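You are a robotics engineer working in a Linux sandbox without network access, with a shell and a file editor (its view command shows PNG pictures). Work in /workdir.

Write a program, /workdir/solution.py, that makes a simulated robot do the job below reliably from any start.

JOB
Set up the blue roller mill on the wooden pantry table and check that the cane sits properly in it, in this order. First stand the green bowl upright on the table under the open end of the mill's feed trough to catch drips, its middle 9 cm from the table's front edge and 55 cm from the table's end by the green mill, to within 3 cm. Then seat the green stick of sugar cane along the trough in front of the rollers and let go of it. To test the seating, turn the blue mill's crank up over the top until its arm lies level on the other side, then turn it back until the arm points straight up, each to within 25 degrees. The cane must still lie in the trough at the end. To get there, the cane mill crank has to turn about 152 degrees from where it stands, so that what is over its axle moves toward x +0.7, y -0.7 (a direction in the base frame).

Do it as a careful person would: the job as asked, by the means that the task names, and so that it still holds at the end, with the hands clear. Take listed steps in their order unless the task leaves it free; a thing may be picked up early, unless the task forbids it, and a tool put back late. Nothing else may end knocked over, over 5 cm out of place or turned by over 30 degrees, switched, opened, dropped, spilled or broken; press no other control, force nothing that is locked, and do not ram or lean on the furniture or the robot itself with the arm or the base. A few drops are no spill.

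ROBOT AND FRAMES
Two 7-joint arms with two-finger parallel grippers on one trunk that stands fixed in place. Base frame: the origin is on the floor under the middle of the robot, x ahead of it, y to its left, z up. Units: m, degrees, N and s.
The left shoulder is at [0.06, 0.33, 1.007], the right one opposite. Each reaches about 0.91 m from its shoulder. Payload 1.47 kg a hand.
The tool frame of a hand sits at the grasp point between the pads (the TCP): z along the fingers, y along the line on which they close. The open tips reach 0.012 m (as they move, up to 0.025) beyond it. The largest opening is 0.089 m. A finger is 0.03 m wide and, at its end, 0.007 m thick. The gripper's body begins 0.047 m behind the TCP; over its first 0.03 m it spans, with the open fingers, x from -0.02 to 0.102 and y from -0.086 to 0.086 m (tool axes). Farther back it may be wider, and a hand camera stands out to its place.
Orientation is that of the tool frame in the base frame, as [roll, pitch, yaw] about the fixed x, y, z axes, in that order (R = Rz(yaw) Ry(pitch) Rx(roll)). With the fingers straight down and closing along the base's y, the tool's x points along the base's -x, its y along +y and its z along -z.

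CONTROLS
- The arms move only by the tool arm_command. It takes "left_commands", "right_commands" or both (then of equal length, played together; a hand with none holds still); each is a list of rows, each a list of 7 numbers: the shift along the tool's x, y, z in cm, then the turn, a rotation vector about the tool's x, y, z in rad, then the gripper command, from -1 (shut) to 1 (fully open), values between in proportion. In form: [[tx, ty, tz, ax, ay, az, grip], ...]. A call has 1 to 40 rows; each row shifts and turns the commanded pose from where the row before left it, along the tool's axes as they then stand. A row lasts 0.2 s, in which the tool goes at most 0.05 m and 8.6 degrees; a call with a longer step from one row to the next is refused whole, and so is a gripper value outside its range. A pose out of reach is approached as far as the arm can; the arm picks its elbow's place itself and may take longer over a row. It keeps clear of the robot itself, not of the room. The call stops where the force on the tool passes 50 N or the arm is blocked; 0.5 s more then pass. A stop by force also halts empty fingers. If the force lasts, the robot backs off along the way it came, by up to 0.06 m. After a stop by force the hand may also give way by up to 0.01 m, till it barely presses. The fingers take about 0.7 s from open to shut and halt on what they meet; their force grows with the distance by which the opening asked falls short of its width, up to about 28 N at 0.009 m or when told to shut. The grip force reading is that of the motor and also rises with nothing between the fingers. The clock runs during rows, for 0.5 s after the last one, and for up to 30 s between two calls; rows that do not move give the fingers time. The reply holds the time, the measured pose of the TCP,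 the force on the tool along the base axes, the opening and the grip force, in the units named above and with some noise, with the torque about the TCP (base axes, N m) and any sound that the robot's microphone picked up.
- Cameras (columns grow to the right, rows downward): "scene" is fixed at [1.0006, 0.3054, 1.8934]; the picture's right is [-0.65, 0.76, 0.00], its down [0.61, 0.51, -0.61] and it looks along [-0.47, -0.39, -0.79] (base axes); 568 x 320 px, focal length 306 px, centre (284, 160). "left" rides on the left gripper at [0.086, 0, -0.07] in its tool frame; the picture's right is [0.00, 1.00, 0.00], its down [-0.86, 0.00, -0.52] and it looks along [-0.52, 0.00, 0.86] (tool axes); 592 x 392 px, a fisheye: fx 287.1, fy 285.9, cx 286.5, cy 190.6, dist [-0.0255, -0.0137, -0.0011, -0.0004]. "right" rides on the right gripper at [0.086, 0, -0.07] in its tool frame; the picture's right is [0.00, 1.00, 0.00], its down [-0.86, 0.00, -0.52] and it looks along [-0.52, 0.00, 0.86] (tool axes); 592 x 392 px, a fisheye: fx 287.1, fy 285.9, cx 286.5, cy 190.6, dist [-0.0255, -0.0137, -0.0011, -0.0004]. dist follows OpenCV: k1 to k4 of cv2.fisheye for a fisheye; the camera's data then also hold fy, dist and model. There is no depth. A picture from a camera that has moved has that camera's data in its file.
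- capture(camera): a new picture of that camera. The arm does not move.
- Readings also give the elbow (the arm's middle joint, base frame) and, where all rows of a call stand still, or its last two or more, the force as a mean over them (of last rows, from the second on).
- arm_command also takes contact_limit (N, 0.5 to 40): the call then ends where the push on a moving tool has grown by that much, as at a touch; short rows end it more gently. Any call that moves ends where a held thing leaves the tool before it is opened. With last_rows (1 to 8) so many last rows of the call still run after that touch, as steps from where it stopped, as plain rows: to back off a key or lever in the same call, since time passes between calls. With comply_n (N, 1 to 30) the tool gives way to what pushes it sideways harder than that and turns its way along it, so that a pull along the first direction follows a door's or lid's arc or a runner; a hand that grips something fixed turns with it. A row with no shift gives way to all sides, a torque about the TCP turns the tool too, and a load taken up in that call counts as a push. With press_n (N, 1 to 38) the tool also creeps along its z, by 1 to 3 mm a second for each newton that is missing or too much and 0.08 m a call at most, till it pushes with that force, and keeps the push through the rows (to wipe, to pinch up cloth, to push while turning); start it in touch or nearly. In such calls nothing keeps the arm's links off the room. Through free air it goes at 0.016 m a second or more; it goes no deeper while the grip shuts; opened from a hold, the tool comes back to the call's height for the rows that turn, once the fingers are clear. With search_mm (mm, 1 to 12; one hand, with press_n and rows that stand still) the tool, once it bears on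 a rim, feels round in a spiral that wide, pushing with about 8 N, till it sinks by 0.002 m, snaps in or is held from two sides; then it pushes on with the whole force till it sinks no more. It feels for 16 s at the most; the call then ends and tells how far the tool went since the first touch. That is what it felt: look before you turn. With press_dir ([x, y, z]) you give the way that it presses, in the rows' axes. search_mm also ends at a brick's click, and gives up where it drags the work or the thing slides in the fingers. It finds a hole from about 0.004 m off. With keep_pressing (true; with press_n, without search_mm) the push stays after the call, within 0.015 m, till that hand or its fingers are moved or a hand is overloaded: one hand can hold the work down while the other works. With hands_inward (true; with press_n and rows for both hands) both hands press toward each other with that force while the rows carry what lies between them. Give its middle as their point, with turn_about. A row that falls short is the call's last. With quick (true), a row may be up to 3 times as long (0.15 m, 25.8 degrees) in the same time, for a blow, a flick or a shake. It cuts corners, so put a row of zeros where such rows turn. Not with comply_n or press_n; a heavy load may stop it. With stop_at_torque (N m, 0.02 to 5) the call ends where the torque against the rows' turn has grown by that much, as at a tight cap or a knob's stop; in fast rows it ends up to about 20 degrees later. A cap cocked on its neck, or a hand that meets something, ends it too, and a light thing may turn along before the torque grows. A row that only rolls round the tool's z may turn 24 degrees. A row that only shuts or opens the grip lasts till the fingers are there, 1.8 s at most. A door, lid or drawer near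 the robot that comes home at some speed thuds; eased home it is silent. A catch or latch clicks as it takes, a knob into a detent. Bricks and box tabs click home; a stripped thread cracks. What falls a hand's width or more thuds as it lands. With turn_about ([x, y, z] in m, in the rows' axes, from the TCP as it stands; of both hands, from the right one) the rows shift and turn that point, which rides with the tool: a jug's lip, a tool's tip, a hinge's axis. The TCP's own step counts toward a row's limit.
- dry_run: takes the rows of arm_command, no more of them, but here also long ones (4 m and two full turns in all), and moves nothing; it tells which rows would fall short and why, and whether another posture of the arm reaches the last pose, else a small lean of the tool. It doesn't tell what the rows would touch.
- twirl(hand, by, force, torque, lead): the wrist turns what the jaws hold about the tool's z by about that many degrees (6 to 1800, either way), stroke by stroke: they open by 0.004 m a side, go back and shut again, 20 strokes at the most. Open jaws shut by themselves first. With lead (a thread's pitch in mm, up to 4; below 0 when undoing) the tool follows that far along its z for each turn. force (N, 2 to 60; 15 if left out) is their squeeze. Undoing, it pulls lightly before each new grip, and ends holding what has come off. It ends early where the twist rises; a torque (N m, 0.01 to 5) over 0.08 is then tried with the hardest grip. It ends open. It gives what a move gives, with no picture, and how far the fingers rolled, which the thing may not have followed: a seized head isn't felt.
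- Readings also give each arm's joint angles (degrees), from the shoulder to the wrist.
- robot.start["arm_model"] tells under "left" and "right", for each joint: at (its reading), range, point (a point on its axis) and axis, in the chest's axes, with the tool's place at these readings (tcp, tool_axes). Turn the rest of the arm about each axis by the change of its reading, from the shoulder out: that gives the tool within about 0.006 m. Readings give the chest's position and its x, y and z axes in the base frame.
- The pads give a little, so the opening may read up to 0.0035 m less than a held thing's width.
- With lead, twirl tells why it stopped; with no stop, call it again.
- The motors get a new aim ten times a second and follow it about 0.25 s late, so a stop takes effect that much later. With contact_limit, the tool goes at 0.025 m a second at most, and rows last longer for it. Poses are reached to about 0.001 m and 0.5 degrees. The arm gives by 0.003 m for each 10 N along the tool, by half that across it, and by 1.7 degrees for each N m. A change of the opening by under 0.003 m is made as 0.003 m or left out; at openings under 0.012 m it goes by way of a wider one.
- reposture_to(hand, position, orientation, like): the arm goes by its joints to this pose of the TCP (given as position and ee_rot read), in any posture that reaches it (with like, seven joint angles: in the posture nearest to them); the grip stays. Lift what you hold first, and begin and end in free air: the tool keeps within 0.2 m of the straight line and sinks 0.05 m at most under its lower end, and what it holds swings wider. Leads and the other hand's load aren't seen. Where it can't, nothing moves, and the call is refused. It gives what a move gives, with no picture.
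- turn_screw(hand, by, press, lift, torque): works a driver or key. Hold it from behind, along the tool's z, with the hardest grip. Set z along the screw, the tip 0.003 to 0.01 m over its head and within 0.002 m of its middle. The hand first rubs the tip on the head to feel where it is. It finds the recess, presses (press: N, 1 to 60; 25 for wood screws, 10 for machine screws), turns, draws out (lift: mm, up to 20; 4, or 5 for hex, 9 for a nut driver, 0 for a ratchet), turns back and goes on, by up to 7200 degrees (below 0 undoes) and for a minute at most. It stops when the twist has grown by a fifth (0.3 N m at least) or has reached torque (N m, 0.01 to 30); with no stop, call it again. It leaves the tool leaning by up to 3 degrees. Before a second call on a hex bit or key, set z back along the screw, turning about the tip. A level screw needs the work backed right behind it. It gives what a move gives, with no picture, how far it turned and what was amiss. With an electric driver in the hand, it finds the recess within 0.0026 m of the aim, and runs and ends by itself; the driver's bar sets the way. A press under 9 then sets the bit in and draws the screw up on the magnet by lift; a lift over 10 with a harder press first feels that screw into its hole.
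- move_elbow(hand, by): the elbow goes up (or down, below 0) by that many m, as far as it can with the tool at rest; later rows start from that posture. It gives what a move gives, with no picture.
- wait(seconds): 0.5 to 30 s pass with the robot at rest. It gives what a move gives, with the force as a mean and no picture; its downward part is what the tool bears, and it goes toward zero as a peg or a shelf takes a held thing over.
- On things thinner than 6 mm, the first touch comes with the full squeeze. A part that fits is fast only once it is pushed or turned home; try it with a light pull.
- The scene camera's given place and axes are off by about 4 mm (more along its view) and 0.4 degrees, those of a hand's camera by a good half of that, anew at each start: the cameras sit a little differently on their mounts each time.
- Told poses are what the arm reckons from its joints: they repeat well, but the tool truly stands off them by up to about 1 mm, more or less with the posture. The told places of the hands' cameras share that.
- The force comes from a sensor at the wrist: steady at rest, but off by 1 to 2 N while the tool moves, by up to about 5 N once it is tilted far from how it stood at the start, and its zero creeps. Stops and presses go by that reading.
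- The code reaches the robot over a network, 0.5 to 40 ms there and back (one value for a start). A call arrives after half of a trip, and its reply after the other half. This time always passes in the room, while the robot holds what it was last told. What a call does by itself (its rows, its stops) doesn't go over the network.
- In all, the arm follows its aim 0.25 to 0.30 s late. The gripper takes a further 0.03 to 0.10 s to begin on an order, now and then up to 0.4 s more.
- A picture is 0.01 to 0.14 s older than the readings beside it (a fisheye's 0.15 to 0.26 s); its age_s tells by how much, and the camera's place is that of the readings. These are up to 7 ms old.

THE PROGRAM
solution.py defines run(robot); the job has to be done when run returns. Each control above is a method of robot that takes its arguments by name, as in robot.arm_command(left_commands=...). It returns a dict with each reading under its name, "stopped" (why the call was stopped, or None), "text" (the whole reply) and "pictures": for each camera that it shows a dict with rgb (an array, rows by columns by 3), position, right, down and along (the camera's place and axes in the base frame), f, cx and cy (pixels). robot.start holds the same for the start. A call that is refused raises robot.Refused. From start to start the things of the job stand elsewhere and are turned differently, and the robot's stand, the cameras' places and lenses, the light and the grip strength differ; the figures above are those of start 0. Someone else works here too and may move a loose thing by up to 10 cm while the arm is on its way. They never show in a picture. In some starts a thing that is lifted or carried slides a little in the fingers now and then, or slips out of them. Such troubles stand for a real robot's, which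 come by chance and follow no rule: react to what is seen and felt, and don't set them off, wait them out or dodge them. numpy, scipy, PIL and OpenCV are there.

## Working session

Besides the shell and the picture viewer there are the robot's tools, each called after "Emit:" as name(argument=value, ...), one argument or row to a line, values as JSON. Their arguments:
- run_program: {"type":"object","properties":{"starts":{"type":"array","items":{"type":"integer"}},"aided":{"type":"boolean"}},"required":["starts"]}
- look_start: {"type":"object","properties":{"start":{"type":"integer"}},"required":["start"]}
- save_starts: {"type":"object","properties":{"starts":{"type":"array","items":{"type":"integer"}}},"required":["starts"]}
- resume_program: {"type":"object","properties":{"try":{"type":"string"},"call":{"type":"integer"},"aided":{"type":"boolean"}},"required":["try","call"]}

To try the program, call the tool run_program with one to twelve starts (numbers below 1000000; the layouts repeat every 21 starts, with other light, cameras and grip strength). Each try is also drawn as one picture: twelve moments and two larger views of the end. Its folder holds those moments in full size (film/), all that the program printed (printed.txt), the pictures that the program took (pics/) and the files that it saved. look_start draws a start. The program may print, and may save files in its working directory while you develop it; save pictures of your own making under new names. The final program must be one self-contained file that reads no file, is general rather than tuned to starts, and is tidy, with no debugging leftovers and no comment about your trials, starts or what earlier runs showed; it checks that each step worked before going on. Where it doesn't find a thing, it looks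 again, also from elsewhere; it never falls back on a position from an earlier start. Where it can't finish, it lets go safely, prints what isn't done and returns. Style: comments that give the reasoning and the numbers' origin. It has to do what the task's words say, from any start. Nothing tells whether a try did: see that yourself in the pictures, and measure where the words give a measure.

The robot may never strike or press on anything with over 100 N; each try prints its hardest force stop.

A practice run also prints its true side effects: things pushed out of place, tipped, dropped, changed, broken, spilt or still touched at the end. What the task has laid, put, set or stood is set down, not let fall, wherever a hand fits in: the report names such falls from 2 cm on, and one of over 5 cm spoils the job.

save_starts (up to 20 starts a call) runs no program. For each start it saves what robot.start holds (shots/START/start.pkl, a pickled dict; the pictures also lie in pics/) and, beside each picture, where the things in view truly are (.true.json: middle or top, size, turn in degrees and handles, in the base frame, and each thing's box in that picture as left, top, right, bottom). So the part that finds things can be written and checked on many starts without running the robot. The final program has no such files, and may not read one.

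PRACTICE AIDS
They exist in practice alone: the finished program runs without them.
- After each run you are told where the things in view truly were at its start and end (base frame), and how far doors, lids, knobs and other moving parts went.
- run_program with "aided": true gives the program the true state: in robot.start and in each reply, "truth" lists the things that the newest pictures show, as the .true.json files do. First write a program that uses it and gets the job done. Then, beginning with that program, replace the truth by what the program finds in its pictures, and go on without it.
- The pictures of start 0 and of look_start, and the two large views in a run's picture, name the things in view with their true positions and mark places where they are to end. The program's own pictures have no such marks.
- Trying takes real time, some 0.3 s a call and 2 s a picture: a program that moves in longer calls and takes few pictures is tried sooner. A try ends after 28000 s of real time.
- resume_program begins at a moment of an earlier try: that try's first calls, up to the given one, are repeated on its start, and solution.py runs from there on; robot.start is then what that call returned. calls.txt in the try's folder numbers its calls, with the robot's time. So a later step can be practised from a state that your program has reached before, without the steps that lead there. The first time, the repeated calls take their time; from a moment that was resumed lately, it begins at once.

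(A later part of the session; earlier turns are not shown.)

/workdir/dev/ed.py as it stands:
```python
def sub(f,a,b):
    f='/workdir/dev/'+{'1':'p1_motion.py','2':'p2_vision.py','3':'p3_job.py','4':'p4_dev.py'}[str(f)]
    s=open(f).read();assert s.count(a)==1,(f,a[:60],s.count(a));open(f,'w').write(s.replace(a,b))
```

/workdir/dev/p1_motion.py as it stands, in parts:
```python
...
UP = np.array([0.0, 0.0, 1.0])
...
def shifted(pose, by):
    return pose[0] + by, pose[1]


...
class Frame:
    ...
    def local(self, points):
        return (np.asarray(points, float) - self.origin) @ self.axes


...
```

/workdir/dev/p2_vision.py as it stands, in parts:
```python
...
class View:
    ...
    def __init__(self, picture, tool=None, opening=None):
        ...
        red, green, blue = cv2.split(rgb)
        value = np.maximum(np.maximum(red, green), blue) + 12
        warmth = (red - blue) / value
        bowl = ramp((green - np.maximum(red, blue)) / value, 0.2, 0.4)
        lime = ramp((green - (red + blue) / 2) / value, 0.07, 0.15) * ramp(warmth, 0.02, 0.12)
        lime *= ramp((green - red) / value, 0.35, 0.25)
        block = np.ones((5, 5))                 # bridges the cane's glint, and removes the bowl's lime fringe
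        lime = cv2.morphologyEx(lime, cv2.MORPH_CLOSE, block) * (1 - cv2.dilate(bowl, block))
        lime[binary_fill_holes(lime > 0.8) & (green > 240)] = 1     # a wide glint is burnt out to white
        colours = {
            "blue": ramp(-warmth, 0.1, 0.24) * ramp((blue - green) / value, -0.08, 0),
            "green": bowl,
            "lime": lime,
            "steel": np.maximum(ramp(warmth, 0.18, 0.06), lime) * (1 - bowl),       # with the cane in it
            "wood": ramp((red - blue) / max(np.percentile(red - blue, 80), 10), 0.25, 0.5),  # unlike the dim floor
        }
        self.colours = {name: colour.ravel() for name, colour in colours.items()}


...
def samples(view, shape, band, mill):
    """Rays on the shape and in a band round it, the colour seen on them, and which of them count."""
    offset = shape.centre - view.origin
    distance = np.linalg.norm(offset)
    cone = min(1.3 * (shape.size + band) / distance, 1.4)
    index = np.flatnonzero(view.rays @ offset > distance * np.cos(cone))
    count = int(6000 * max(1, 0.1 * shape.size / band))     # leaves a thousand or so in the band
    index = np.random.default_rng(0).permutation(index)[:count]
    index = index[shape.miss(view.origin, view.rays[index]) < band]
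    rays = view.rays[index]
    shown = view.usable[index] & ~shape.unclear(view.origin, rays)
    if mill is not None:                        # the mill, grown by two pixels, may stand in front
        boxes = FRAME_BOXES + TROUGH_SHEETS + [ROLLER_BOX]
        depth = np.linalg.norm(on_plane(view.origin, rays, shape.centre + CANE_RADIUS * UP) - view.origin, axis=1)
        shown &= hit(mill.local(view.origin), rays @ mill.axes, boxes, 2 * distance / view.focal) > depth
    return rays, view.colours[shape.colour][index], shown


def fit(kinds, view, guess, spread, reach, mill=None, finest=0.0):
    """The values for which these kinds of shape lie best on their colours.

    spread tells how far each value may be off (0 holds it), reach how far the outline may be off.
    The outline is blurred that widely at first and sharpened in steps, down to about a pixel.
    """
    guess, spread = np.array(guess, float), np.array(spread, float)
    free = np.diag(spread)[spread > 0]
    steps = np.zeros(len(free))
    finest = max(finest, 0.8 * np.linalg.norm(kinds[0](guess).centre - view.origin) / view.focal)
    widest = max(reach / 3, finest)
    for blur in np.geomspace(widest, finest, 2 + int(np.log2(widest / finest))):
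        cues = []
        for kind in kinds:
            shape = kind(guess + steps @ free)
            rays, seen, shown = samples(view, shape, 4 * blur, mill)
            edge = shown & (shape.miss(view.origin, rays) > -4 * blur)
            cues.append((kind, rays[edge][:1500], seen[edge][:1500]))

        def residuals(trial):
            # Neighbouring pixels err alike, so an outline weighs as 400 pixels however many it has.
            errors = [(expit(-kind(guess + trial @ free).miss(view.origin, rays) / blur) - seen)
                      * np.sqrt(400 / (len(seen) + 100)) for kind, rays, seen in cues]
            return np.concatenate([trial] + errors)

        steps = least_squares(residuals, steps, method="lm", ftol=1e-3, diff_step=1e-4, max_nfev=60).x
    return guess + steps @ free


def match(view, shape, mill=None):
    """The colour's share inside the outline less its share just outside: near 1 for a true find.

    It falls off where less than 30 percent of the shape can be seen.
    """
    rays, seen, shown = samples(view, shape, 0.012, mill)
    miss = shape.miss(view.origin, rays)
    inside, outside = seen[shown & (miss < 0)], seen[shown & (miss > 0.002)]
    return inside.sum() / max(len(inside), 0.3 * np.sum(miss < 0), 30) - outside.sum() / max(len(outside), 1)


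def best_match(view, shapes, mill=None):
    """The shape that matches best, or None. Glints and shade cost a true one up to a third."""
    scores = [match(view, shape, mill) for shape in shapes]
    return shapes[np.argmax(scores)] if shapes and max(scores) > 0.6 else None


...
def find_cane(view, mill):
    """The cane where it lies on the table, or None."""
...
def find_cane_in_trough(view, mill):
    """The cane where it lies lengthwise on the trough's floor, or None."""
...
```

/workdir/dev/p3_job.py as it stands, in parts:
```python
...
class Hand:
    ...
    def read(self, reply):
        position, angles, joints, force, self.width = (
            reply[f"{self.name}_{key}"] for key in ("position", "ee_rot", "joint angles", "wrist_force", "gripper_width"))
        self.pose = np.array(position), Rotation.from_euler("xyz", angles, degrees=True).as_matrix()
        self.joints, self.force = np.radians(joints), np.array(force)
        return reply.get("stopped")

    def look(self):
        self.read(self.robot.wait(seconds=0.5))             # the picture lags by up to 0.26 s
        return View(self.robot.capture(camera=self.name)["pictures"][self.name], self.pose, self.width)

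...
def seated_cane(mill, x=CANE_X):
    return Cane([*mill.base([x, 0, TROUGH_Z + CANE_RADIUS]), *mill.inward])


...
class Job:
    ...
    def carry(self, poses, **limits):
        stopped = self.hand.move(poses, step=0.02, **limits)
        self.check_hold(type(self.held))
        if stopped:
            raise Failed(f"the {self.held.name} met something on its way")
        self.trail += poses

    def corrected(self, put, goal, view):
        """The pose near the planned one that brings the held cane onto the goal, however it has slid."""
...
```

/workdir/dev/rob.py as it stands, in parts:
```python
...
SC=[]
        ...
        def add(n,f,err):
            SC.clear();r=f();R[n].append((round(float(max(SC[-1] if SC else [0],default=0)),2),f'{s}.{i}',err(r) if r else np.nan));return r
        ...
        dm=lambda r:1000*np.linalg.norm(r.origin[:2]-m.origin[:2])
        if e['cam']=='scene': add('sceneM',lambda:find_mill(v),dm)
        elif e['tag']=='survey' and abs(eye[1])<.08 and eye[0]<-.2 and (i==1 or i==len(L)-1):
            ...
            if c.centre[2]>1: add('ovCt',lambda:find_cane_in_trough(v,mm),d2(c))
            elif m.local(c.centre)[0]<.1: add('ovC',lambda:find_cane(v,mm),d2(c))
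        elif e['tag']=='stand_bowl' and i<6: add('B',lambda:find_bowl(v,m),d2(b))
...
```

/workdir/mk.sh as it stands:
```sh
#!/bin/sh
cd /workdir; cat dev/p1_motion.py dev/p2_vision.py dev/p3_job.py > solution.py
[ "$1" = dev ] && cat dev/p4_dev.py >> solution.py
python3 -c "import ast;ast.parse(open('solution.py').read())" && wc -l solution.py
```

View /tmp/z.png

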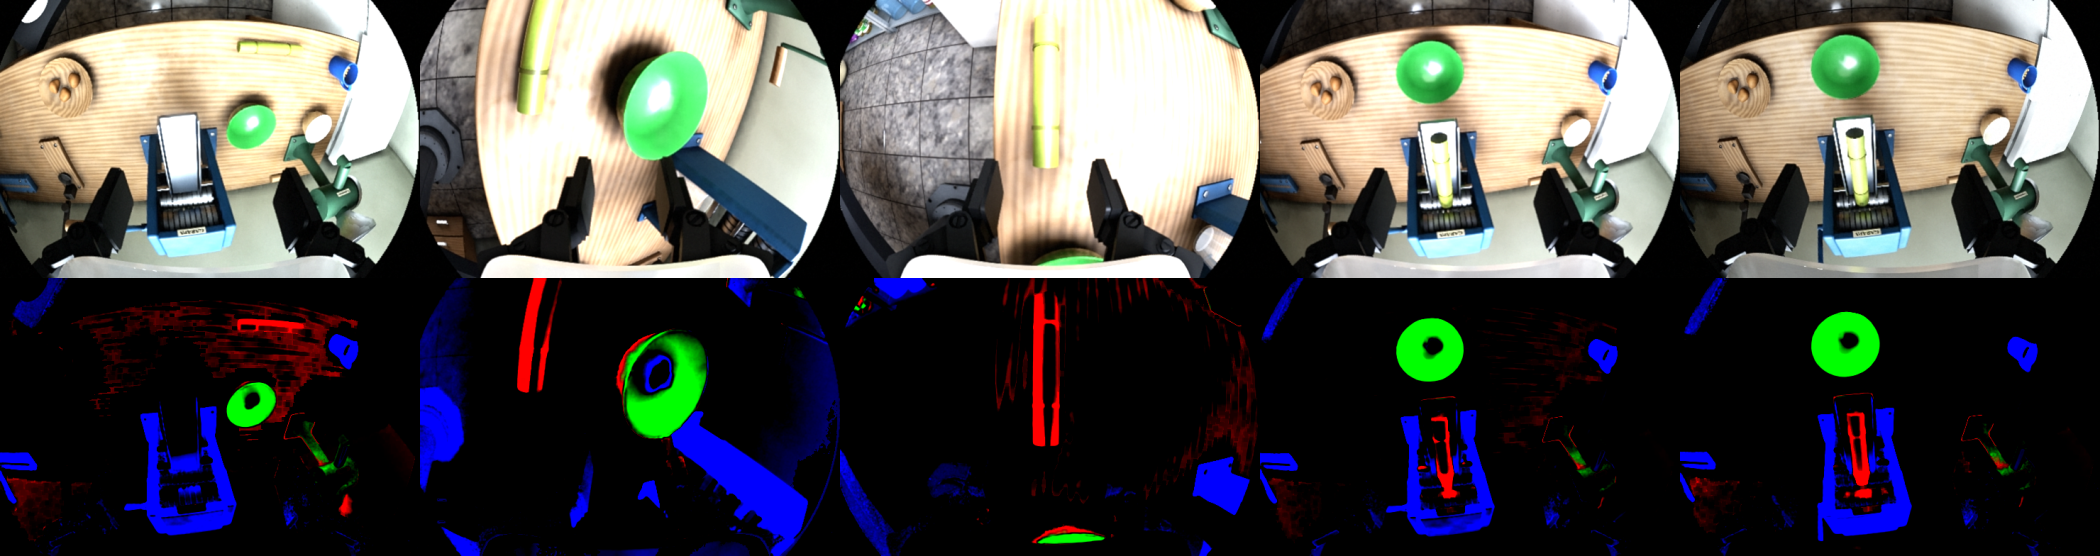

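```bash
cd /workdir && python3 - <<'EOF'
import sys;sys.path.insert(0,'dev')
from ed import sub
sub(2,'''        lime[binary_fill_holes(lime > 0.8) & (green > 240)] = 1     # a wide glint is burnt out to white
''','''        burnt = green > 240
        lime[binary_fill_holes(lime > 0.8) & burnt] = 1             # a wide glint is burnt out to white
''')
sub(2,'''        self.colours = {name: colour.ravel() for name, colour in colours.items()}
''','''        self.colours, self.burnt = {name: colour.ravel() for name, colour in colours.items()}, burnt.ravel()
''')
sub(2,'''    """Rays on the shape and in a band round it, the colour seen on them, and which of them count."""''','''    """The pixels on the shape and in a band round it, as far as their colour can be foretold."""''')
sub(2,"    return rays, view.colours[shape.colour][index], shown\n","    return index[shown], len(index)\n") if 0 else None
sub(2,"    return rays, view.colours[shape.colour][index], shown\n","    return rays, view.colours[shape.colour][index], shown, view.burnt[index]\n")
sub(2,'''    """The pixels on the shape and in a band round it, as far as their colour can be foretold."""''','''    """Rays on the shape and in a band round it, the colour on them, which count, and which are burnt out."""''')
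sub(2,"rays, seen, shown = samples(view, shape, 4 * blur, mill)","rays, seen, shown, _ = samples(view, shape, 4 * blur, mill)")
sub(2,'''    It falls off where less than 30 percent of the shape can be seen.
    """
    rays, seen, shown = samples(view, shape, 0.012, mill)
    miss = shape.miss(view.origin, rays)
    inside, outside = seen[shown & (miss < 0)], seen[shown & (miss > 0.002)]
''','''    Glints don't count against the shape, but the share falls off where less than 30 percent of it is left.
    """
    rays, seen, shown, burnt = samples(view, shape, 0.012, mill)
    miss, glint = shape.miss(view.origin, rays), burnt & (seen < 0.7)
    inside, outside = seen[shown & (miss < 0) & ~glint], seen[shown & (miss > 0.002)]
''')
sub(2,"Glints and shade cost a true one up to a third.","Shade and blurred edges cost a true one up to a third.")
s=open('dev/rob.py').read()
s=s.replace("            elif m.local(c.centre)[0]<.1: add('ovC'","            else: SC.clear();find_cane_in_trough(v,mm);R['-FP'].append((-round(float(max(SC[-1],default=0)),2),f'{s}.{i}',0))\n            if c.centre[2]>1: SC.clear();find_cane(v,mm);R['-FPt'].append((-round(float(max(SC[-1],default=0)),2),f'{s}.{i}',0))\n            elif m.local(c.centre)[0]<.1: add('ovC'").replace("if e['cam']=='scene': add","if e['cam']=='scene': continue;add")
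open('dev/rob.py','w').write(s)
EOF
export OMP_NUM_THREADS=1; timeout 570 python3 dev/rob.py none blur > /tmp/r0.txt 2>&1 & timeout 570 python3 dev/rob.py bright green > /tmp/r1.txt 2>&1; wait; cat /tmp/r0.txt /tmp/r1.txt | cut -c1-300
```

```text
none ovM:0.86@22.18,0/26,e10 ovB:0.87@27.1,0/26,e10 -FP:-0.0@21.1,12/12,e0 ovC:0.98@29.1,0/12,e8 B:0.77@43.4,0/47,e9 C:0.9@34.7,0/48,e5 Ch:0.86@47.16,0/43,e7 Ct:0.88@50.16,0/13,e5 K:0.82@41.16,0/12,e4 ovCt:0.86@21.14,0/14,e10 -FPt:-0.0@21.14,14/14,e0
blur ovM:0.85@45.14,0/26,e10 ovB:0.86@22.1,0/26,e11 -FP:-0.0@21.1,12/12,e0 ovC:0.96@41.1,0/12,e8 B:0.77@43.4,0/47,e9 C:0.89@34.8,0/48,e5 Ch:0.87@47.16,0/43,e7 Ct:0.89@42.12,0/13,e5 K:0.78@27.13,0/12,e4 ovCt:0.82@47.21,0/14,e10 -FPt:-0.0@21.14,14/14,e0
bright ovM:0.85@45.14,0/26,e9 ovB:0.92@41.1,0/26,e11 -FP:-0.0@21.1,12/12,e0 ovC:0.77@29.1,0/12,e10 B:0.71@48.5,0/47,e20 C:0.94@48.16,0/48,e5 Ch:0.93@44.23,0/43,e7 Ct:0.94@50.16,0/13,e5 K:0.86@41.16,0/12,e4 ovCt:0.93@45.14,0/14,e11 -FPt:-0.0@21.14,14/14,e0
green ovM:0.84@22.18,0/26,e10 ovB:0.87@27.1,0/26,e10 -FP:-0.0@21.1,12/12,e0 ovC:0.97@34.1,0/12,e8 B:0.77@43.4,0/47,e9 C:0.9@34.7,0/48,e5 Ch:0.86@47.16,0/43,e6 Ct:0.76@41.15,0/13,e5 K:0.86@41.16,0/12,e4 ovCt:0.86@21.14,0/14,e10 -FPt:-0.0@21.14,14/14,e0
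```

```bash
cd /workdir && python3 - <<'EOF'
import sys;sys.path.insert(0,'dev')
from ed import sub
sub(3,"path, grip, put, [turned, high]))","path, grip, put, [low, turned, high]))")
sub(3,'''        self.carry([shifted(self.trail[0], 0.04 * UP), *option.way])
        self.carry([shifted(self.corrected(option.put, seated_cane(self.mill), self.hand.look()), over)])
''','''        _, turned, high = option.way
        self.carry([shifted(self.trail[0], 0.04 * UP), turned])
        self.carry([high, shifted(self.corrected(option.put, seated_cane(self.mill), self.hand.look()), over)])
''')
sub(3,"path, grip, put, [low, turned, high]))","path, grip, put, [turned, high]))")
sub(3,"        _, turned, high = option.way","        turned, high = option.way")
EOF
./mk.sh dev
```

```text
1335 solution.py
```

Emit:
run_program(
  starts=[44,51,53,54,55,56,57,59,60,62],
  aided=true,
)

```text
start 44: the program ran to its end; ended at 184 s after 113 calls; force stops 0; side effects: none; picture: runs/015_start44/film.png
truly, at the start (base frame, m): bowl middle [0.827, -0.077, 0.868], turned -78.0 degrees; pantry table top [0.52, -0.492, 0.84], turned -45.0 degrees; piece of sugar cane middle [0.717, 0.019, 0.853], turned -135.0 degrees; cane mill trough top [0.658, -0.234, 1.027], turned -45.0 degrees; cane mill crank middle [0.592, -0.334, 1.128], turned to 118.0 degrees (shut 0.0, open 360.0)
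truly, at the end (base frame, m): bowl middle [0.583, -0.161, 0.868], turned -102.0 degrees; pantry table top [0.52, -0.492, 0.84], turned -45.0 degrees; piece of sugar cane middle [0.668, -0.246, 1.04], turned 135.0 degrees; cane mill trough top [0.658, -0.234, 1.027], turned -45.0 degrees; cane mill crank middle [0.664, -0.406, 1.188], turned to 180.2 degrees (shut 0.0, open 360.0); upper cane roller middle [0.747, -0.322, 1.074], turned to -180.2 degrees (shut 0.0, open 360.0); lower cane roller middle [0.747, -0.322, 1.006], turned to 180.2 degrees (shut 0.0, open 360.0); walnut middle [0.426, -0.315, 0.856], turned -48.0 degrees; bar glass middle [0.747, -0.322, 0.887], turned -45.0 degrees; wooden nut dish middle [0.414, -0.344, 0.856], turned -45.0 degrees; walnut middle [0.422, -0.361, 0.857], turned -56.0 degrees
truly, parts that move: cane mill crank turns from 0 (shut) to 360 (open) degrees: 118 at the start, 118 to 269.7 on the way, 180.2 at the end; upper cane roller turns from 0 (shut) to 360 (open) degrees: -118 at the start, -269.7 to -118 on the way, -180.2 at the end; lower cane roller turns from 0 (shut) to 360 (open) degrees: 118 at the start, 118 to 269.7 on the way, 180.2 at the end; corn mill crank turns from 0 (shut) to 360 (open) degrees: 0 at the start, 0 to 0 on the way, 0 at the end; nut cracker lever turns from -100 (shut) to 0 (open) degrees: -100 at the start, -100 to -100 on the way, -100 at the end
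Done: the bowl stands in its place, the cane lies in the trough, the crank went over and back.
t 183.8

start 51: the program ran to its end; ended at 181 s after 113 calls; force stops 0; side effects: none; picture: runs/015_start51/film.png
truly, at the start (base frame, m): bowl middle [0.786, -0.074, 0.868], turned 161.0 degrees; pantry table top [0.521, -0.492, 0.84], turned -45.0 degrees; piece of sugar cane middle [0.717, 0.019, 0.853], turned -135.0 degrees; cane mill trough top [0.658, -0.234, 1.027], turned -45.0 degrees; cane mill crank middle [0.592, -0.334, 1.128], turned to 118.0 degrees (shut 0.0, open 360.0)
truly, at the end (base frame, m): bowl middle [0.576, -0.166, 0.868], turned 131.0 degrees; pantry table top [0.521, -0.492, 0.84], turned -45.0 degrees; piece of sugar cane middle [0.668, -0.242, 1.04], turned 135.0 degrees; cane mill trough top [0.658, -0.234, 1.027], turned -45.0 degrees; cane mill crank middle [0.663, -0.405, 1.188], turned to 179.9 degrees (shut 0.0, open 360.0); upper cane roller middle [0.747, -0.322, 1.074], turned to -179.9 degrees (shut 0.0, open 360.0); lower cane roller middle [0.747, -0.322, 1.006], turned to 179.9 degrees (shut 0.0, open 360.0); walnut middle [0.426, -0.315, 0.856], turned -48.0 degrees; bar glass middle [0.747, -0.322, 0.887], turned -45.0 degrees; wooden nut dish middle [0.415, -0.343, 0.856], turned -45.0 degrees; walnut middle [0.422, -0.361, 0.857], turned -56.0 degrees
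truly, parts that move: cane mill crank turns from 0 (shut) to 360 (open) degrees: 118 at the start, 118 to 269.6 on the way, 179.9 at the end; upper cane roller turns from 0 (shut) to 360 (open) degrees: -118 at the start, -269.6 to -118 on the way, -179.9 at the end; lower cane roller turns from 0 (shut) to 360 (open) degrees: 118 at the start, 118 to 269.6 on the way, 179.9 at the end; corn mill crank turns from 0 (shut) to 360 (open) degrees: 0 at the start, 0 to 0 on the way, 0 at the end; nut cracker lever turns from -100 (shut) to 0 (open) degrees: -100 at the start, -100 to -100 on the way, -100 at the end
Done: the bowl stands in its place, the cane lies in the trough, the crank went over and back.
t 180.8

start 53: the program ran to its end; ended at 218 s after 129 calls; force stops 0; side effects: none; picture: runs/015_start53/film.png
truly, at the start (base frame, m): bowl middle [0.82, -0.044, 0.868], turned 146.0 degrees; pantry table top [0.521, -0.492, 0.84], turned -45.0 degrees; piece of sugar cane middle [0.717, 0.019, 0.853], turned -135.0 degrees; cane mill trough top [0.658, -0.234, 1.027], turned -45.0 degrees; cane mill crank middle [0.592, -0.334, 1.128], turned to 118.0 degrees (shut 0.0, open 360.0)
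truly, at the end (base frame, m): bowl middle [0.579, -0.158, 0.868], turned 103.0 degrees; pantry table top [0.521, -0.492, 0.84], turned -45.0 degrees; piece of sugar cane middle [0.665, -0.242, 1.04], turned 135.0 degrees; cane mill trough top [0.658, -0.234, 1.027], turned -45.0 degrees; cane mill crank middle [0.664, -0.406, 1.188], turned to 180.3 degrees (shut 0.0, open 360.0); upper cane roller middle [0.747, -0.322, 1.074], turned to -180.3 degrees (shut 0.0, open 360.0); lower cane roller middle [0.747, -0.322, 1.006], turned to 180.3 degrees (shut 0.0, open 360.0); walnut middle [0.426, -0.315, 0.856], turned -48.0 degrees; bar glass middle [0.747, -0.322, 0.887], turned -45.0 degrees; wooden nut dish middle [0.415, -0.343, 0.856], turned -45.0 degrees; walnut middle [0.422, -0.361, 0.857], turned -56.0 degrees
truly, parts that move: cane mill crank turns from 0 (shut) to 360 (open) degrees: 118 at the start, 118 to 270.1 on the way, 180.3 at the end; upper cane roller turns from 0 (shut) to 360 (open) degrees: -118 at the start, -270.1 to -118 on the way, -180.3 at the end; lower cane roller turns from 0 (shut) to 360 (open) degrees: 118 at the start, 118 to 270.1 on the way, 180.3 at the end; corn mill crank turns from 0 (shut) to 360 (open) degrees: 0 at the start, 0 to 0 on the way, 0 at the end; nut cracker lever turns from -100 (shut) to 0 (open) degrees: -100 at the start, -100 to -100 on the way, -100 at the end
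Done: the bowl stands in its place, the cane lies in the trough, the crank went over and back.
t 217.5 ["the bowl isn't where it was"]

start 54: the program ran to its end; ended at 190 s after 113 calls; force stops 0; side effects: none; picture: runs/015_start54/film.png
truly, at the start (base frame, m): bowl middle [0.779, -0.076, 0.868], turned -43.0 degrees; pantry table top [0.52, -0.492, 0.84], turned -45.0 degrees; piece of sugar cane middle [0.717, 0.019, 0.853], turned -135.0 degrees; cane mill trough top [0.658, -0.234, 1.027], turned -45.0 degrees; cane mill crank middle [0.592, -0.334, 1.128], turned to 118.0 degrees (shut 0.0, open 360.0)
truly, at the end (base frame, m): bowl middle [0.582, -0.166, 0.868], turned -74.0 degrees; pantry table top [0.52, -0.492, 0.84], turned -45.0 degrees; piece of sugar cane middle [0.664, -0.241, 1.04], turned 134.0 degrees; cane mill trough top [0.658, -0.234, 1.027], turned -45.0 degrees; cane mill crank middle [0.662, -0.404, 1.188], turned to 179.0 degrees (shut 0.0, open 360.0); upper cane roller middle [0.747, -0.322, 1.074], turned to -179.0 degrees (shut 0.0, open 360.0); lower cane roller middle [0.747, -0.322, 1.006], turned to 179.0 degrees (shut 0.0, open 360.0); walnut middle [0.426, -0.315, 0.856], turned -48.0 degrees; bar glass middle [0.747, -0.322, 0.887], turned -45.0 degrees; wooden nut dish middle [0.414, -0.344, 0.856], turned -45.0 degrees; walnut middle [0.422, -0.361, 0.857], turned -56.0 degrees
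truly, parts that move: cane mill crank turns from 0 (shut) to 360 (open) degrees: 118 at the start, 117.3 to 269 on the way, 179 at the end; upper cane roller turns from 0 (shut) to 360 (open) degrees: -118 at the start, -269 to -117.3 on the way, -179 at the end; lower cane roller turns from 0 (shut) to 360 (open) degrees: 118 at the start, 117.3 to 269 on the way, 179 at the end; corn mill crank turns from 0 (shut) to 360 (open) degrees: 0 at the start, 0 to 0 on the way, 0 at the end; nut cracker lever turns from -100 (shut) to 0 (open) degrees: -100 at the start, -100 to -100 on the way, -100 at the end
Done: the bowl stands in its place, the cane lies in the trough, the crank went over and back.
t 190.2

start 55: the program ran to its end; ended at 188 s after 112 calls; force stops 0; side effects: none; picture: runs/015_start55/film.png
truly, at the start (base frame, m): bowl middle [0.76, -0.258, 0.868], turned -161.0 degrees; pantry table top [0.45, -0.633, 0.84], turned -45.0 degrees; piece of sugar cane middle [0.646, -0.122, 0.853], turned -135.0 degrees; cane mill trough top [0.588, -0.375, 1.027], turned -45.0 degrees; cane mill crank middle [0.521, -0.476, 1.128], turned to 118.0 degrees (shut 0.0, open 360.0)
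truly, at the end (base frame, m): bowl middle [0.506, -0.305, 0.868], turned -173.0 degrees; pantry table top [0.45, -0.633, 0.84], turned -45.0 degrees; piece of sugar cane middle [0.599, -0.387, 1.04], turned 135.0 degrees; cane mill trough top [0.588, -0.375, 1.027], turned -45.0 degrees; cane mill crank middle [0.593, -0.547, 1.188], turned to 179.9 degrees (shut 0.0, open 360.0); upper cane roller middle [0.676, -0.464, 1.074], turned to -179.9 degrees (shut 0.0, open 360.0); lower cane roller middle [0.676, -0.464, 1.006], turned to 179.9 degrees (shut 0.0, open 360.0); walnut middle [0.355, -0.457, 0.856], turned -48.0 degrees; bar glass middle [0.676, -0.464, 0.887], turned -45.0 degrees; wooden nut dish middle [0.344, -0.485, 0.856], turned -45.0 degrees; walnut middle [0.351, -0.502, 0.857], turned -56.0 degrees
truly, parts that move: cane mill crank turns from 0 (shut) to 360 (open) degrees: 118 at the start, 117.9 to 269.6 on the way, 179.9 at the end; upper cane roller turns from 0 (shut) to 360 (open) degrees: -118 at the start, -269.6 to -117.9 on the way, -179.9 at the end; lower cane roller turns from 0 (shut) to 360 (open) degrees: 118 at the start, 117.9 to 269.6 on the way, 179.9 at the end; corn mill crank turns from 0 (shut) to 360 (open) degrees: 0 at the start, 0 to 0 on the way, 0 at the end; nut cracker lever turns from -100 (shut) to 0 (open) degrees: -100 at the start, -100 to -100 on the way, -100 at the end
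Done: the bowl stands in its place, the cane lies in the trough, the crank went over and back.
t 187.5

start 56: the program ran to its end; ended at 183 s after 111 calls; force stops 0; side effects: none; picture: runs/015_start56/film.png
truly, at the start (base frame, m): bowl middle [0.473, -0.694, 0.868], turned -21.0 degrees; pantry table top [0.02, -0.716, 0.84], turned -90.0 degrees; piece of sugar cane middle [0.52, -0.494, 0.853], turned 180.0 degrees; cane mill trough top [0.3, -0.631, 1.027], turned -90.0 degrees; cane mill crank middle [0.182, -0.655, 1.128], turned to 118.0 degrees (shut 0.0, open 360.0)
truly, at the end (base frame, m): bowl middle [0.289, -0.524, 0.868], turned -3.0 degrees; pantry table top [0.02, -0.716, 0.84], turned -90.0 degrees; piece of sugar cane middle [0.299, -0.642, 1.04], turned 90.0 degrees; cane mill trough top [0.3, -0.631, 1.027], turned -90.0 degrees; cane mill crank middle [0.182, -0.756, 1.188], turned to 179.8 degrees (shut 0.0, open 360.0); upper cane roller middle [0.3, -0.756, 1.074], turned to -179.8 degrees (shut 0.0, open 360.0); lower cane roller middle [0.3, -0.756, 1.006], turned to 179.8 degrees (shut 0.0, open 360.0); walnut middle [0.078, -0.524, 0.856], turned -93.0 degrees; bar glass middle [0.3, -0.756, 0.887], turned -90.0 degrees; wooden nut dish middle [0.05, -0.536, 0.856], turned -90.0 degrees; walnut middle [0.043, -0.553, 0.857], turned -101.0 degrees
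truly, parts that move: cane mill crank turns from 0 (shut) to 360 (open) degrees: 118 at the start, 118 to 269.1 on the way, 179.8 at the end; upper cane roller turns from 0 (shut) to 360 (open) degrees: -118 at the start, -269.1 to -118 on the way, -179.8 at the end; lower cane roller turns from 0 (shut) to 360 (open) degrees: 118 at the start, 118 to 269.1 on the way, 179.8 at the end; corn mill crank turns from 0 (shut) to 360 (open) degrees: 0 at the start, 0 to 0 on the way, 0 at the end; nut cracker lever turns from -100 (shut) to 0 (open) degrees: -100 at the start, -100 to -100 on the way, -100 at the end
Done: the bowl stands in its place, the cane lies in the trough, the crank went over and back.
t 182.9

start 57: the program ran to its end; ended at 188 s after 112 calls; force stops 0; side effects: none; picture: runs/015_start57/film.png
truly, at the start (base frame, m): bowl middle [0.767, -0.184, 0.868], turned -140.0 degrees; pantry table top [0.45, -0.563, 0.84], turned -45.0 degrees; piece of sugar cane middle [0.646, -0.052, 0.853], turned -135.0 degrees; cane mill trough top [0.588, -0.305, 1.027], turned -45.0 degrees; cane mill crank middle [0.521, -0.405, 1.128], turned to 118.0 degrees (shut 0.0, open 360.0)
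truly, at the end (base frame, m): bowl middle [0.507, -0.233, 0.868], turned -155.0 degrees; pantry table top [0.45, -0.563, 0.84], turned -45.0 degrees; piece of sugar cane middle [0.596, -0.314, 1.04], turned 135.0 degrees; cane mill trough top [0.588, -0.305, 1.027], turned -45.0 degrees; cane mill crank middle [0.593, -0.477, 1.188], turned to 180.2 degrees (shut 0.0, open 360.0); upper cane roller middle [0.676, -0.393, 1.074], turned to -180.2 degrees (shut 0.0, open 360.0); lower cane roller middle [0.676, -0.393, 1.006], turned to 180.2 degrees (shut 0.0, open 360.0); walnut middle [0.355, -0.386, 0.856], turned -48.0 degrees; bar glass middle [0.676, -0.393, 0.887], turned -45.0 degrees; wooden nut dish middle [0.344, -0.414, 0.856], turned -45.0 degrees; walnut middle [0.351, -0.431, 0.857], turned -56.0 degrees
truly, parts that move: cane mill crank turns from 0 (shut) to 360 (open) degrees: 118 at the start, 118 to 270 on the way, 180.2 at the end; upper cane roller turns from 0 (shut) to 360 (open) degrees: -118 at the start, -270 to -118 on the way, -180.2 at the end; lower cane roller turns from 0 (shut) to 360 (open) degrees: 118 at the start, 118 to 270 on the way, 180.2 at the end; corn mill crank turns from 0 (shut) to 360 (open) degrees: 0 at the start, 0 to 0 on the way, 0 at the end; nut cracker lever turns from -100 (shut) to 0 (open) degrees: -100 at the start, -100 to -100 on the way, -100 at the end
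Done: the bowl stands in its place, the cane lies in the trough, the crank went over and back.
t 188.4

start 59: the program ran to its end; ended at 185 s after 113 calls; force stops 0; side effects: none; picture: runs/015_start59/film.png
truly, at the start (base frame, m): bowl middle [0.836, -0.096, 0.868], turned 154.0 degrees; pantry table top [0.52, -0.492, 0.84], turned -45.0 degrees; piece of sugar cane middle [0.717, 0.019, 0.853], turned -135.0 degrees; cane mill trough top [0.658, -0.234, 1.027], turned -45.0 degrees; cane mill crank middle [0.592, -0.334, 1.128], turned to 118.0 degrees (shut 0.0, open 360.0)
truly, at the end (base frame, m): bowl middle [0.577, -0.162, 0.868], turned 119.0 degrees; pantry table top [0.52, -0.492, 0.84], turned -45.0 degrees; piece of sugar cane middle [0.666, -0.24, 1.04], turned 135.0 degrees; cane mill trough top [0.658, -0.234, 1.027], turned -45.0 degrees; cane mill crank middle [0.664, -0.406, 1.188], turned to 180.3 degrees (shut 0.0, open 360.0); upper cane roller middle [0.747, -0.322, 1.074], turned to -180.3 degrees (shut 0.0, open 360.0); lower cane roller middle [0.747, -0.322, 1.006], turned to 180.3 degrees (shut 0.0, open 360.0); walnut middle [0.426, -0.315, 0.856], turned -48.0 degrees; bar glass middle [0.747, -0.322, 0.887], turned -45.0 degrees; wooden nut dish middle [0.414, -0.344, 0.856], turned -45.0 degrees; walnut middle [0.422, -0.361, 0.857], turned -56.0 degrees
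truly, parts that move: cane mill crank turns from 0 (shut) to 360 (open) degrees: 118 at the start, 117.7 to 269.9 on the way, 180.3 at the end; upper cane roller turns from 0 (shut) to 360 (open) degrees: -118 at the start, -269.9 to -117.7 on the way, -180.3 at the end; lower cane roller turns from 0 (shut) to 360 (open) degrees: 118 at the start, 117.7 to 269.9 on the way, 180.3 at the end; corn mill crank turns from 0 (shut) to 360 (open) degrees: 0 at the start, 0 to 0 on the way, 0 at the end; nut cracker lever turns from -100 (shut) to 0 (open) degrees: -100 at the start, -100 to -100 on the way, -100 at the end
Done: the bowl stands in its place, the cane lies in the trough, the crank went over and back.
t 185.4

start 60: the program ran to its end; ended at 181 s after 113 calls; force stops 0; side effects: none; picture: runs/015_start60/film.png
truly, at the start (base frame, m): bowl middle [0.759, -0.145, 0.868], turned -77.0 degrees; pantry table top [0.52, -0.492, 0.84], turned -45.0 degrees; piece of sugar cane middle [0.717, 0.019, 0.853], turned -135.0 degrees; cane mill trough top [0.658, -0.234, 1.027], turned -45.0 degrees; cane mill crank middle [0.592, -0.334, 1.128], turned to 118.0 degrees (shut 0.0, open 360.0)
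truly, at the end (base frame, m): bowl middle [0.579, -0.157, 0.868], turned -72.0 degrees; pantry table top [0.52, -0.492, 0.84], turned -45.0 degrees; piece of sugar cane middle [0.666, -0.242, 1.04], turned 135.0 degrees; cane mill trough top [0.658, -0.234, 1.027], turned -45.0 degrees; cane mill crank middle [0.664, -0.407, 1.188], turned to 180.7 degrees (shut 0.0, open 360.0); upper cane roller middle [0.747, -0.322, 1.074], turned to -180.7 degrees (shut 0.0, open 360.0); lower cane roller middle [0.747, -0.322, 1.006], turned to 180.7 degrees (shut 0.0, open 360.0); walnut middle [0.426, -0.315, 0.856], turned -48.0 degrees; bar glass middle [0.747, -0.322, 0.887], turned -45.0 degrees; wooden nut dish middle [0.414, -0.344, 0.856], turned -45.0 degrees; walnut middle [0.422, -0.361, 0.857], turned -56.0 degrees
truly, parts that move: cane mill crank turns from 0 (shut) to 360 (open) degrees: 118 at the start, 118 to 270.2 on the way, 180.7 at the end; upper cane roller turns from 0 (shut) to 360 (open) degrees: -118 at the start, -270.2 to -118 on the way, -180.7 at the end; lower cane roller turns from 0 (shut) to 360 (open) degrees: 118 at the start, 118 to 270.2 on the way, 180.7 at the end; corn mill crank turns from 0 (shut) to 360 (open) degrees: 0 at the start, 0 to 0 on the way, 0 at the end; nut cracker lever turns from -100 (shut) to 0 (open) degrees: -100 at the start, -100 to -100 on the way, -100 at the end
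Done: the bowl stands in its place, the cane lies in the trough, the crank went over and back.
t 180.6

start 62: the program ran to its end; ended at 222 s after 134 calls; force stops 0; side effects: none; picture: runs/015_start62/film.png
truly, at the start (base frame, m): bowl middle [0.903, -0.05, 0.868], turned 156.0 degrees; pantry table top [0.556, -0.457, 0.84], turned -45.0 degrees; piece of sugar cane middle [0.752, 0.054, 0.853], turned -135.0 degrees; cane mill trough top [0.694, -0.198, 1.027], turned -45.0 degrees; cane mill crank middle [0.627, -0.299, 1.128], turned to 118.0 degrees (shut 0.0, open 360.0)
truly, at the end (base frame, m): bowl middle [0.616, -0.126, 0.868], turned 116.0 degrees; pantry table top [0.556, -0.457, 0.84], turned -45.0 degrees; piece of sugar cane middle [0.702, -0.205, 1.04], turned 135.0 degrees; cane mill trough top [0.694, -0.198, 1.027], turned -45.0 degrees; cane mill crank middle [0.699, -0.371, 1.188], turned to 180.5 degrees (shut 0.0, open 360.0); upper cane roller middle [0.782, -0.287, 1.074], turned to -180.5 degrees (shut 0.0, open 360.0); lower cane roller middle [0.782, -0.287, 1.006], turned to 180.5 degrees (shut 0.0, open 360.0); walnut middle [0.461, -0.28, 0.856], turned -48.0 degrees; bar glass middle [0.782, -0.287, 0.887], turned -45.0 degrees; wooden nut dish middle [0.45, -0.308, 0.856], turned -45.0 degrees; walnut middle [0.457, -0.325, 0.857], turned -56.0 degrees
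truly, parts that move: cane mill crank turns from 0 (shut) to 360 (open) degrees: 118 at the start, 117.1 to 270.3 on the way, 180.5 at the end; upper cane roller turns from 0 (shut) to 360 (open) degrees: -118 at the start, -270.3 to -117.1 on the way, -180.5 at the end; lower cane roller turns from 0 (shut) to 360 (open) degrees: 118 at the start, 117.1 to 270.3 on the way, 180.5 at the end; corn mill crank turns from 0 (shut) to 360 (open) degrees: 0 at the start, 0 to 0 on the way, 0 at the end; nut cracker lever turns from -100 (shut) to 0 (open) degrees: -100 at the start, -100 to -100 on the way, -100 at the end
Done: the bowl stands in its place, the cane lies in the trough, the crank went over and back.
t 221.9 ["the bowl isn't properly in the hand"]
```

```bash
cd /workdir
./mk.sh > /dev/null; awk '/^stand_bowl/{n++} n>=1' runs/015_start62/log.txt | awk '/^seat_cane/{exit} 1' | grep -vE "choose|route|rep [rl]" | cut -c1-200 | head -42; echo; grep -h "corrected" runs/015_*/log.txt | awk '{print $2}' | sort | uniq -c; grep -h " lower " runs/015_*/log.txt | awk '{printf "%s ", $2}'
```

```text
stand_bowl
  #7 arm l t=17.1 p [-78 180 955] F [-0.2 -0.1 -0.4] w 0.0396  
 begin left pen 1.80 z[ 68.  39. -62.] q[ 43.  42. -21.  88.  -5.   2. 113.] (1.3s)
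  #9 pic2 left t=18.1 B[ 43 252 868]t0 C[-137  219  853]y-90h31 K-62.0
  #10 arm l t=20.3 p [-61 197 938] F [0.1 0.2 0. ] w 0.0396  
  #12 pic3 left t=21.3 B[ 43 252 868]t0 C[-137  219  853]y-90h31 K-62.0
  #13 arm l t=23.2 p [-46 205 924] F [-0.1  0.1 -0.1] w 0.0396  
  #15 pic4 left t=24.2 B[ 43 252 868]t0 C[-137  219  853]y-90h31 K-62.0
  #16 arm l t=26.7 p [-21 221 899] F [-0.1 -0.1  0.2] w 0.0396  
  #17 arm l t=28.4 p [-21 221 899] F [-0.1 -0.2 -1.9] w 0.0092  
 take [ 37 254 896]ax[  0   0 100] (1.4s)
  #18 arm l t=30.1 p [-83 221 930] F [ 0.  -0.1 -2. ] w 0.0092  
  #19 arm l t=31.6 p [-112  135  931] F [-0.4  0.6 -0.6] w 0.0 stopped in row 5 (left hand): the held thing left the tool; the commanded pose is now the measured one ['stopped in row 5 (left hand): th
FAILED the bowl isn't properly in the hand
  #20 arm l t=34.5 p [-147  116  975] F [-0.1  0.1 -0.3] w 0.0  
survey
 begin right pen 0.00 z[ 11.  16. -98.] q[  31.   23.   -8.   51.    1.   96. -111.] (0.2s)
  #24 pic5 right t=43.7 B[-37 210 868]t0 C[-137  219  853]y-90h31 K-62.0
 survey mill[-0.8 -1.6] -0.1 place[-106.3   -6.2] bowl [-38 207 896]ax[  0   0 100] cane [-135  219  853]ax[  0 100   0] (1.2s)
stand_bowl
  #27 arm r t=54.8 p [-108  138  984] F [0.5 0.2 0.2] w 0.04  
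 begin right pen 0.00 z[ 26.  26. -93.] q[ 18.  38.  15.  69. -24.  57. -51.] (4.8s)
  #29 pic6 right t=55.8 B[-37 210 868]t0 C[-137  219  853]y-90h31 K-62.0
  #30 arm r t=58.1 p [-100  147  957] F [0.8 0.1 0.5] w 0.04  
  #32 pic7 right t=59.1 B[-37 210 868]t0 C[-137  219  853]y-90h31 K-62.0
  #33 arm r t=61.0 p [-94 152 938] F [0.6 0.4 0.2] w 0.04  
  #35 pic8 right t=62.0 B[-37 210 868]t0 C[-137  219  853]y-90h31 K-62.0
  #36 arm r t=64.6 p [-83 163 901] F [0.6 0.4 0.5] w 0.04  
  #37 arm r t=66.3 p [-83 163 901] F [1.4 0.3 0.8] w 0.0035  
 take [-37 209 896]ax[  0   0 100] (1.5s)
  #38 arm r t=68.0 p [-82 163 930] F [ 0.4  0.  -2. ] w 0.0035  
  #39 arm r t=70.7 p [-171   -7  931] F [ 0.6 -0.8 -2.1] w 0.0033  
  #40 arm r t=73.1 p [-171   -7  902] F [ 0.7  0.1 -1.7] w 0.0033 stopped in row 10 (right hand): the force on the tool changed by as much as was asked; the commanded pose now lies on the row's line, 
 lower 1.1 (0.0s)
  #41 arm r t=74.6 p [-171   -5  902] F [0.6 0.  0.1] w 0.0299  
  #42 arm r t=75.9 p [-204   -5  986] F [ 0.9  0.2 -0.2] w 0.0299  
  #44 pic9 right t=77.0 B[-106   -4  868]t0 C[-137  219  853]y-90h31 K-62.0
 stand_bowl [-108   -6  896]ax[  0   0 100] (6.9s)

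     30 seen=True
4.5 -4.2 -0.0 -3.5 -0.4 3.6 0.9 -3.1 -0.3 -4.7 6.0 -3.0 0.2 -0.9 -1.2 -1.1 4.2 -0.5 1.1 -5.1 
```

```bash
cd /workdir && awk 'length>120{print FILENAME":"FNR": "length}' dev/p[123]*.py; python3 -m pyflakes solution.py 2>&1 | head; sed -n '/def shift_cane/,/def test_crank/p' dev/p3_job.py; sed -n '/def advance/,$p' dev/p3_job.py
```

```text
dev/p1_motion.py:57: 121
dev/p2_vision.py:53: 127
dev/p2_vision.py:170: 123
dev/p3_job.py:20: 122
dev/p3_job.py:47: 122
dev/p3_job.py:425: 122
dev/p3_job.py:440: 125
python3.13: No module named pyflakes
    def shift_cane(self):
        """Lay a cane that can't be seated from where it lies on the free stretch between the two mills.

        To get round the trough the hand may come askew by 30 degrees: the pads turn the cane as they shut.
        """
        options = []
        for sign, back, skew in itertools.product((1, -1), (-0.04, 0, 0.04), np.radians([0, -30, 30])):
            toward = sign * self.cane.axis
            squared = turned_cane(toward, back, skew, self.cane)
            for tilt, yaw, lift in itertools.product(np.radians([0, 20, 40, 55]), np.radians([0, 45]), (0.02, 0.08)):
                goal = Cane([*self.mill.base([-0.06, 0.2, TABLE_Z + CANE_RADIUS]), *heading(self.mill.yaw + yaw)])
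                grip = partial(cane_grip, toward, tilt, back, skew=skew)
                at, put = grip(self.cane), cane_grip(squared.axis, tilt, back, goal)
                corners = [shifted(at, lift * UP), shifted(put, lift * UP)]
                way = corners[:1] + between(*corners, 6)
                if self.cane_passes(squared, at, way):
                    path = [backed(at, STAND_OFF), backed(at, 0.04), at, *way, put, backed(put, STAND_OFF)]
                    options.append(Option(tilt + yaw + 2 * abs(skew) + 10 * (abs(back) + lift), path, grip, put, corners))
        option = self.begin(options, 0.075, without=self.cane)
        self.take(self.cane, option.grip, find_cane)
        self.cane = None
        self.carry(option.way)
        self.lower(option.put)
        self.release(0.045, [backed(self.hand.pose, STAND_OFF)])

    def seat_cane(self):
        # The cane is carried low to the trough's side and turned there, as far as the arm allows, so that it
        # isn't held high near the table's edge. It comes over the trough 18 mm above the walls and 3 cm
        # farther from the rollers.
        over = 0.035 * UP - 0.03 * self.mill.inward
        beside = np.copysign(0.13, self.mill.local(self.cane.centre)[1]) * self.mill.along + over - 0.18 * UP
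        options = []
        for sign, tilt, back, share in itertools.product((1, -1), np.radians([22, 30, 38, 46]), (0.03, 0.045), (1, 2, 3, 4)):
            grip = partial(cane_grip, sign * self.cane.axis, tilt, back)
            at, put = grip(self.cane), cane_grip(self.mill.inward, tilt, back, seated_cane(self.mill))
            low = shifted(at, 0.04 * UP)
            turned = between(low, shifted(put, beside), 4)[share - 1]
            high = shifted(turned, 0.18 * UP)
            way = [low] + between(low, turned, 6) + between(turned, high, 4) + between(high, shifted(put, over), 6)
            if self.cane_passes(self.cane, at, way):
                # The nearer to the middle and the more upright the grip, the less the cane's weight turns it.
                path = [backed(at, STAND_OFF), backed(at, 0.04), at, *way, put, backed(shifted(put, 0.025 * UP), 0.06)]
                options.append(Option(1.7 * tilt + 10 * back - 0.4 * share, path, grip, put, [turned, high]))
        try:
            option = self.begin(options, 0.055, without=self.cane)
        except Failed:
            self.shift_cane()
            raise                               # the next attempt finds it in its new place

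        self.take(self.cane, option.grip, find_cane)
        self.cane = None
        turned, high = option.way
        self.carry([shifted(self.trail[0], 0.04 * UP), turned])
        self.carry([high, shifted(self.corrected(option.put, seated_cane(self.mill), self.hand.look()), over)])

        # With the cane between them the tips have 4 mm to each wall. Cane and trough are taken from
        # the same picture, so that the camera's own error drops out.
        def aligned():
            view = self.hand.look()
            mill = refit_mill(view, self.mill) or self.mill
            return self.corrected(option.put, seated_cane(Frame(*mill.values[:3])), view)

        for _ in range(3):
            self.carry([shifted(aligned(), 0.018 * UP)], contact_limit=5)
            height = self.lower(aligned())
            if height < 0.009:                  # on the walls, the tips would stand 13 mm too high
                break
            self.carry([shifted(self.hand.pose, 0.015 * UP)])
        else:
            raise Failed("the cane doesn't go into the trough")
        above = shifted(self.hand.pose, 0.025 * UP)
        self.release(0.031, [above, backed(above, 0.06)])       # wider, the tips would press on the walls
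        self.check_seating()

    def push_cane(self):
        """Push a cane that lies too far out in the trough home, with the shut fingertips on its rear end."""
        start = min(self.mill.local(self.cane.centre)[0], CANE_X) - 0.025       # twice the error of seeing it
        options = []
        for tilt in np.radians([22, 30, 38]):
            behind = CANE_LENGTH / 2 + 0.015 * np.cos(tilt)     # the tips' leading edge is on the end face
            first, last = (shifted(cane_grip(self.mill.inward, tilt, behind, seated_cane(self.mill, x)), 0.003 * UP)
                           for x in (start, CANE_X))
            above = shifted(last, 0.025 * UP - 0.01 * self.mill.inward)
            options.append(Option(tilt, [shifted(first, 0.06 * UP), first, last, above, backed(above, 0.06)]))
        path = self.begin(options, 0, without=self.cane).path
        self.trail = path[1:2]
        if self.hand.move(path[1:3], step=0.01, contact_limit=6):
            raise Failed("the cane can't be pushed along the trough")
        self.release(0, path[3:])
        self.hand.grip(0.031)                   # to see between the fingers
        self.check_seating()

    def check_seating(self):
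        self.cane_placed = True
        view = self.hand.look()
        mill = refit_mill(view, self.mill) or self.mill
        self.mill = Frame(*mill.values[:3])     # seen from this near, it is good to 2 mm
        self.cane = find_cane_in_trough(view, mill)
        if not self.cane_seated():
            raise Failed("the cane doesn't lie in its place in the trough")
        self.measure_crank(itertools.chain([view], self.views_from(CRANK_VIEWS)))

    def test_crank(self):
    def advance(self):
        """Look everything over and do, in their order, the steps that are open. True if none was."""
        self.survey()
        if not self.undone():
            return True
        if not self.bowl_stands():
            self.stand_bowl()
        if not self.cane_seated():
            if self.cane is None:
                raise Failed("the cane isn't to be seen on the table or in the trough")
            self.cane_placed = self.been_level = self.tested = False    # a test only counts for the cane as it lies
            if self.cane_in_trough():
                self.push_cane()
            else:
                self.seat_cane()
        if not self.tested:
            self.test_crank()
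        return False


def run(robot):
    job, trouble = Job(robot), None
    for _ in range(ATTEMPTS):
        try:
            if job.advance():
                print("Done: the bowl stands in its place, the cane lies in the trough, the crank went over and back.")
                return
        except Failed as failure:
            trouble = failure
        finally:
            job.let_go()
    print(f"Not done: {', '.join(job.undone()) or 'the last look over the work'}. Last trouble: {trouble}.")
```

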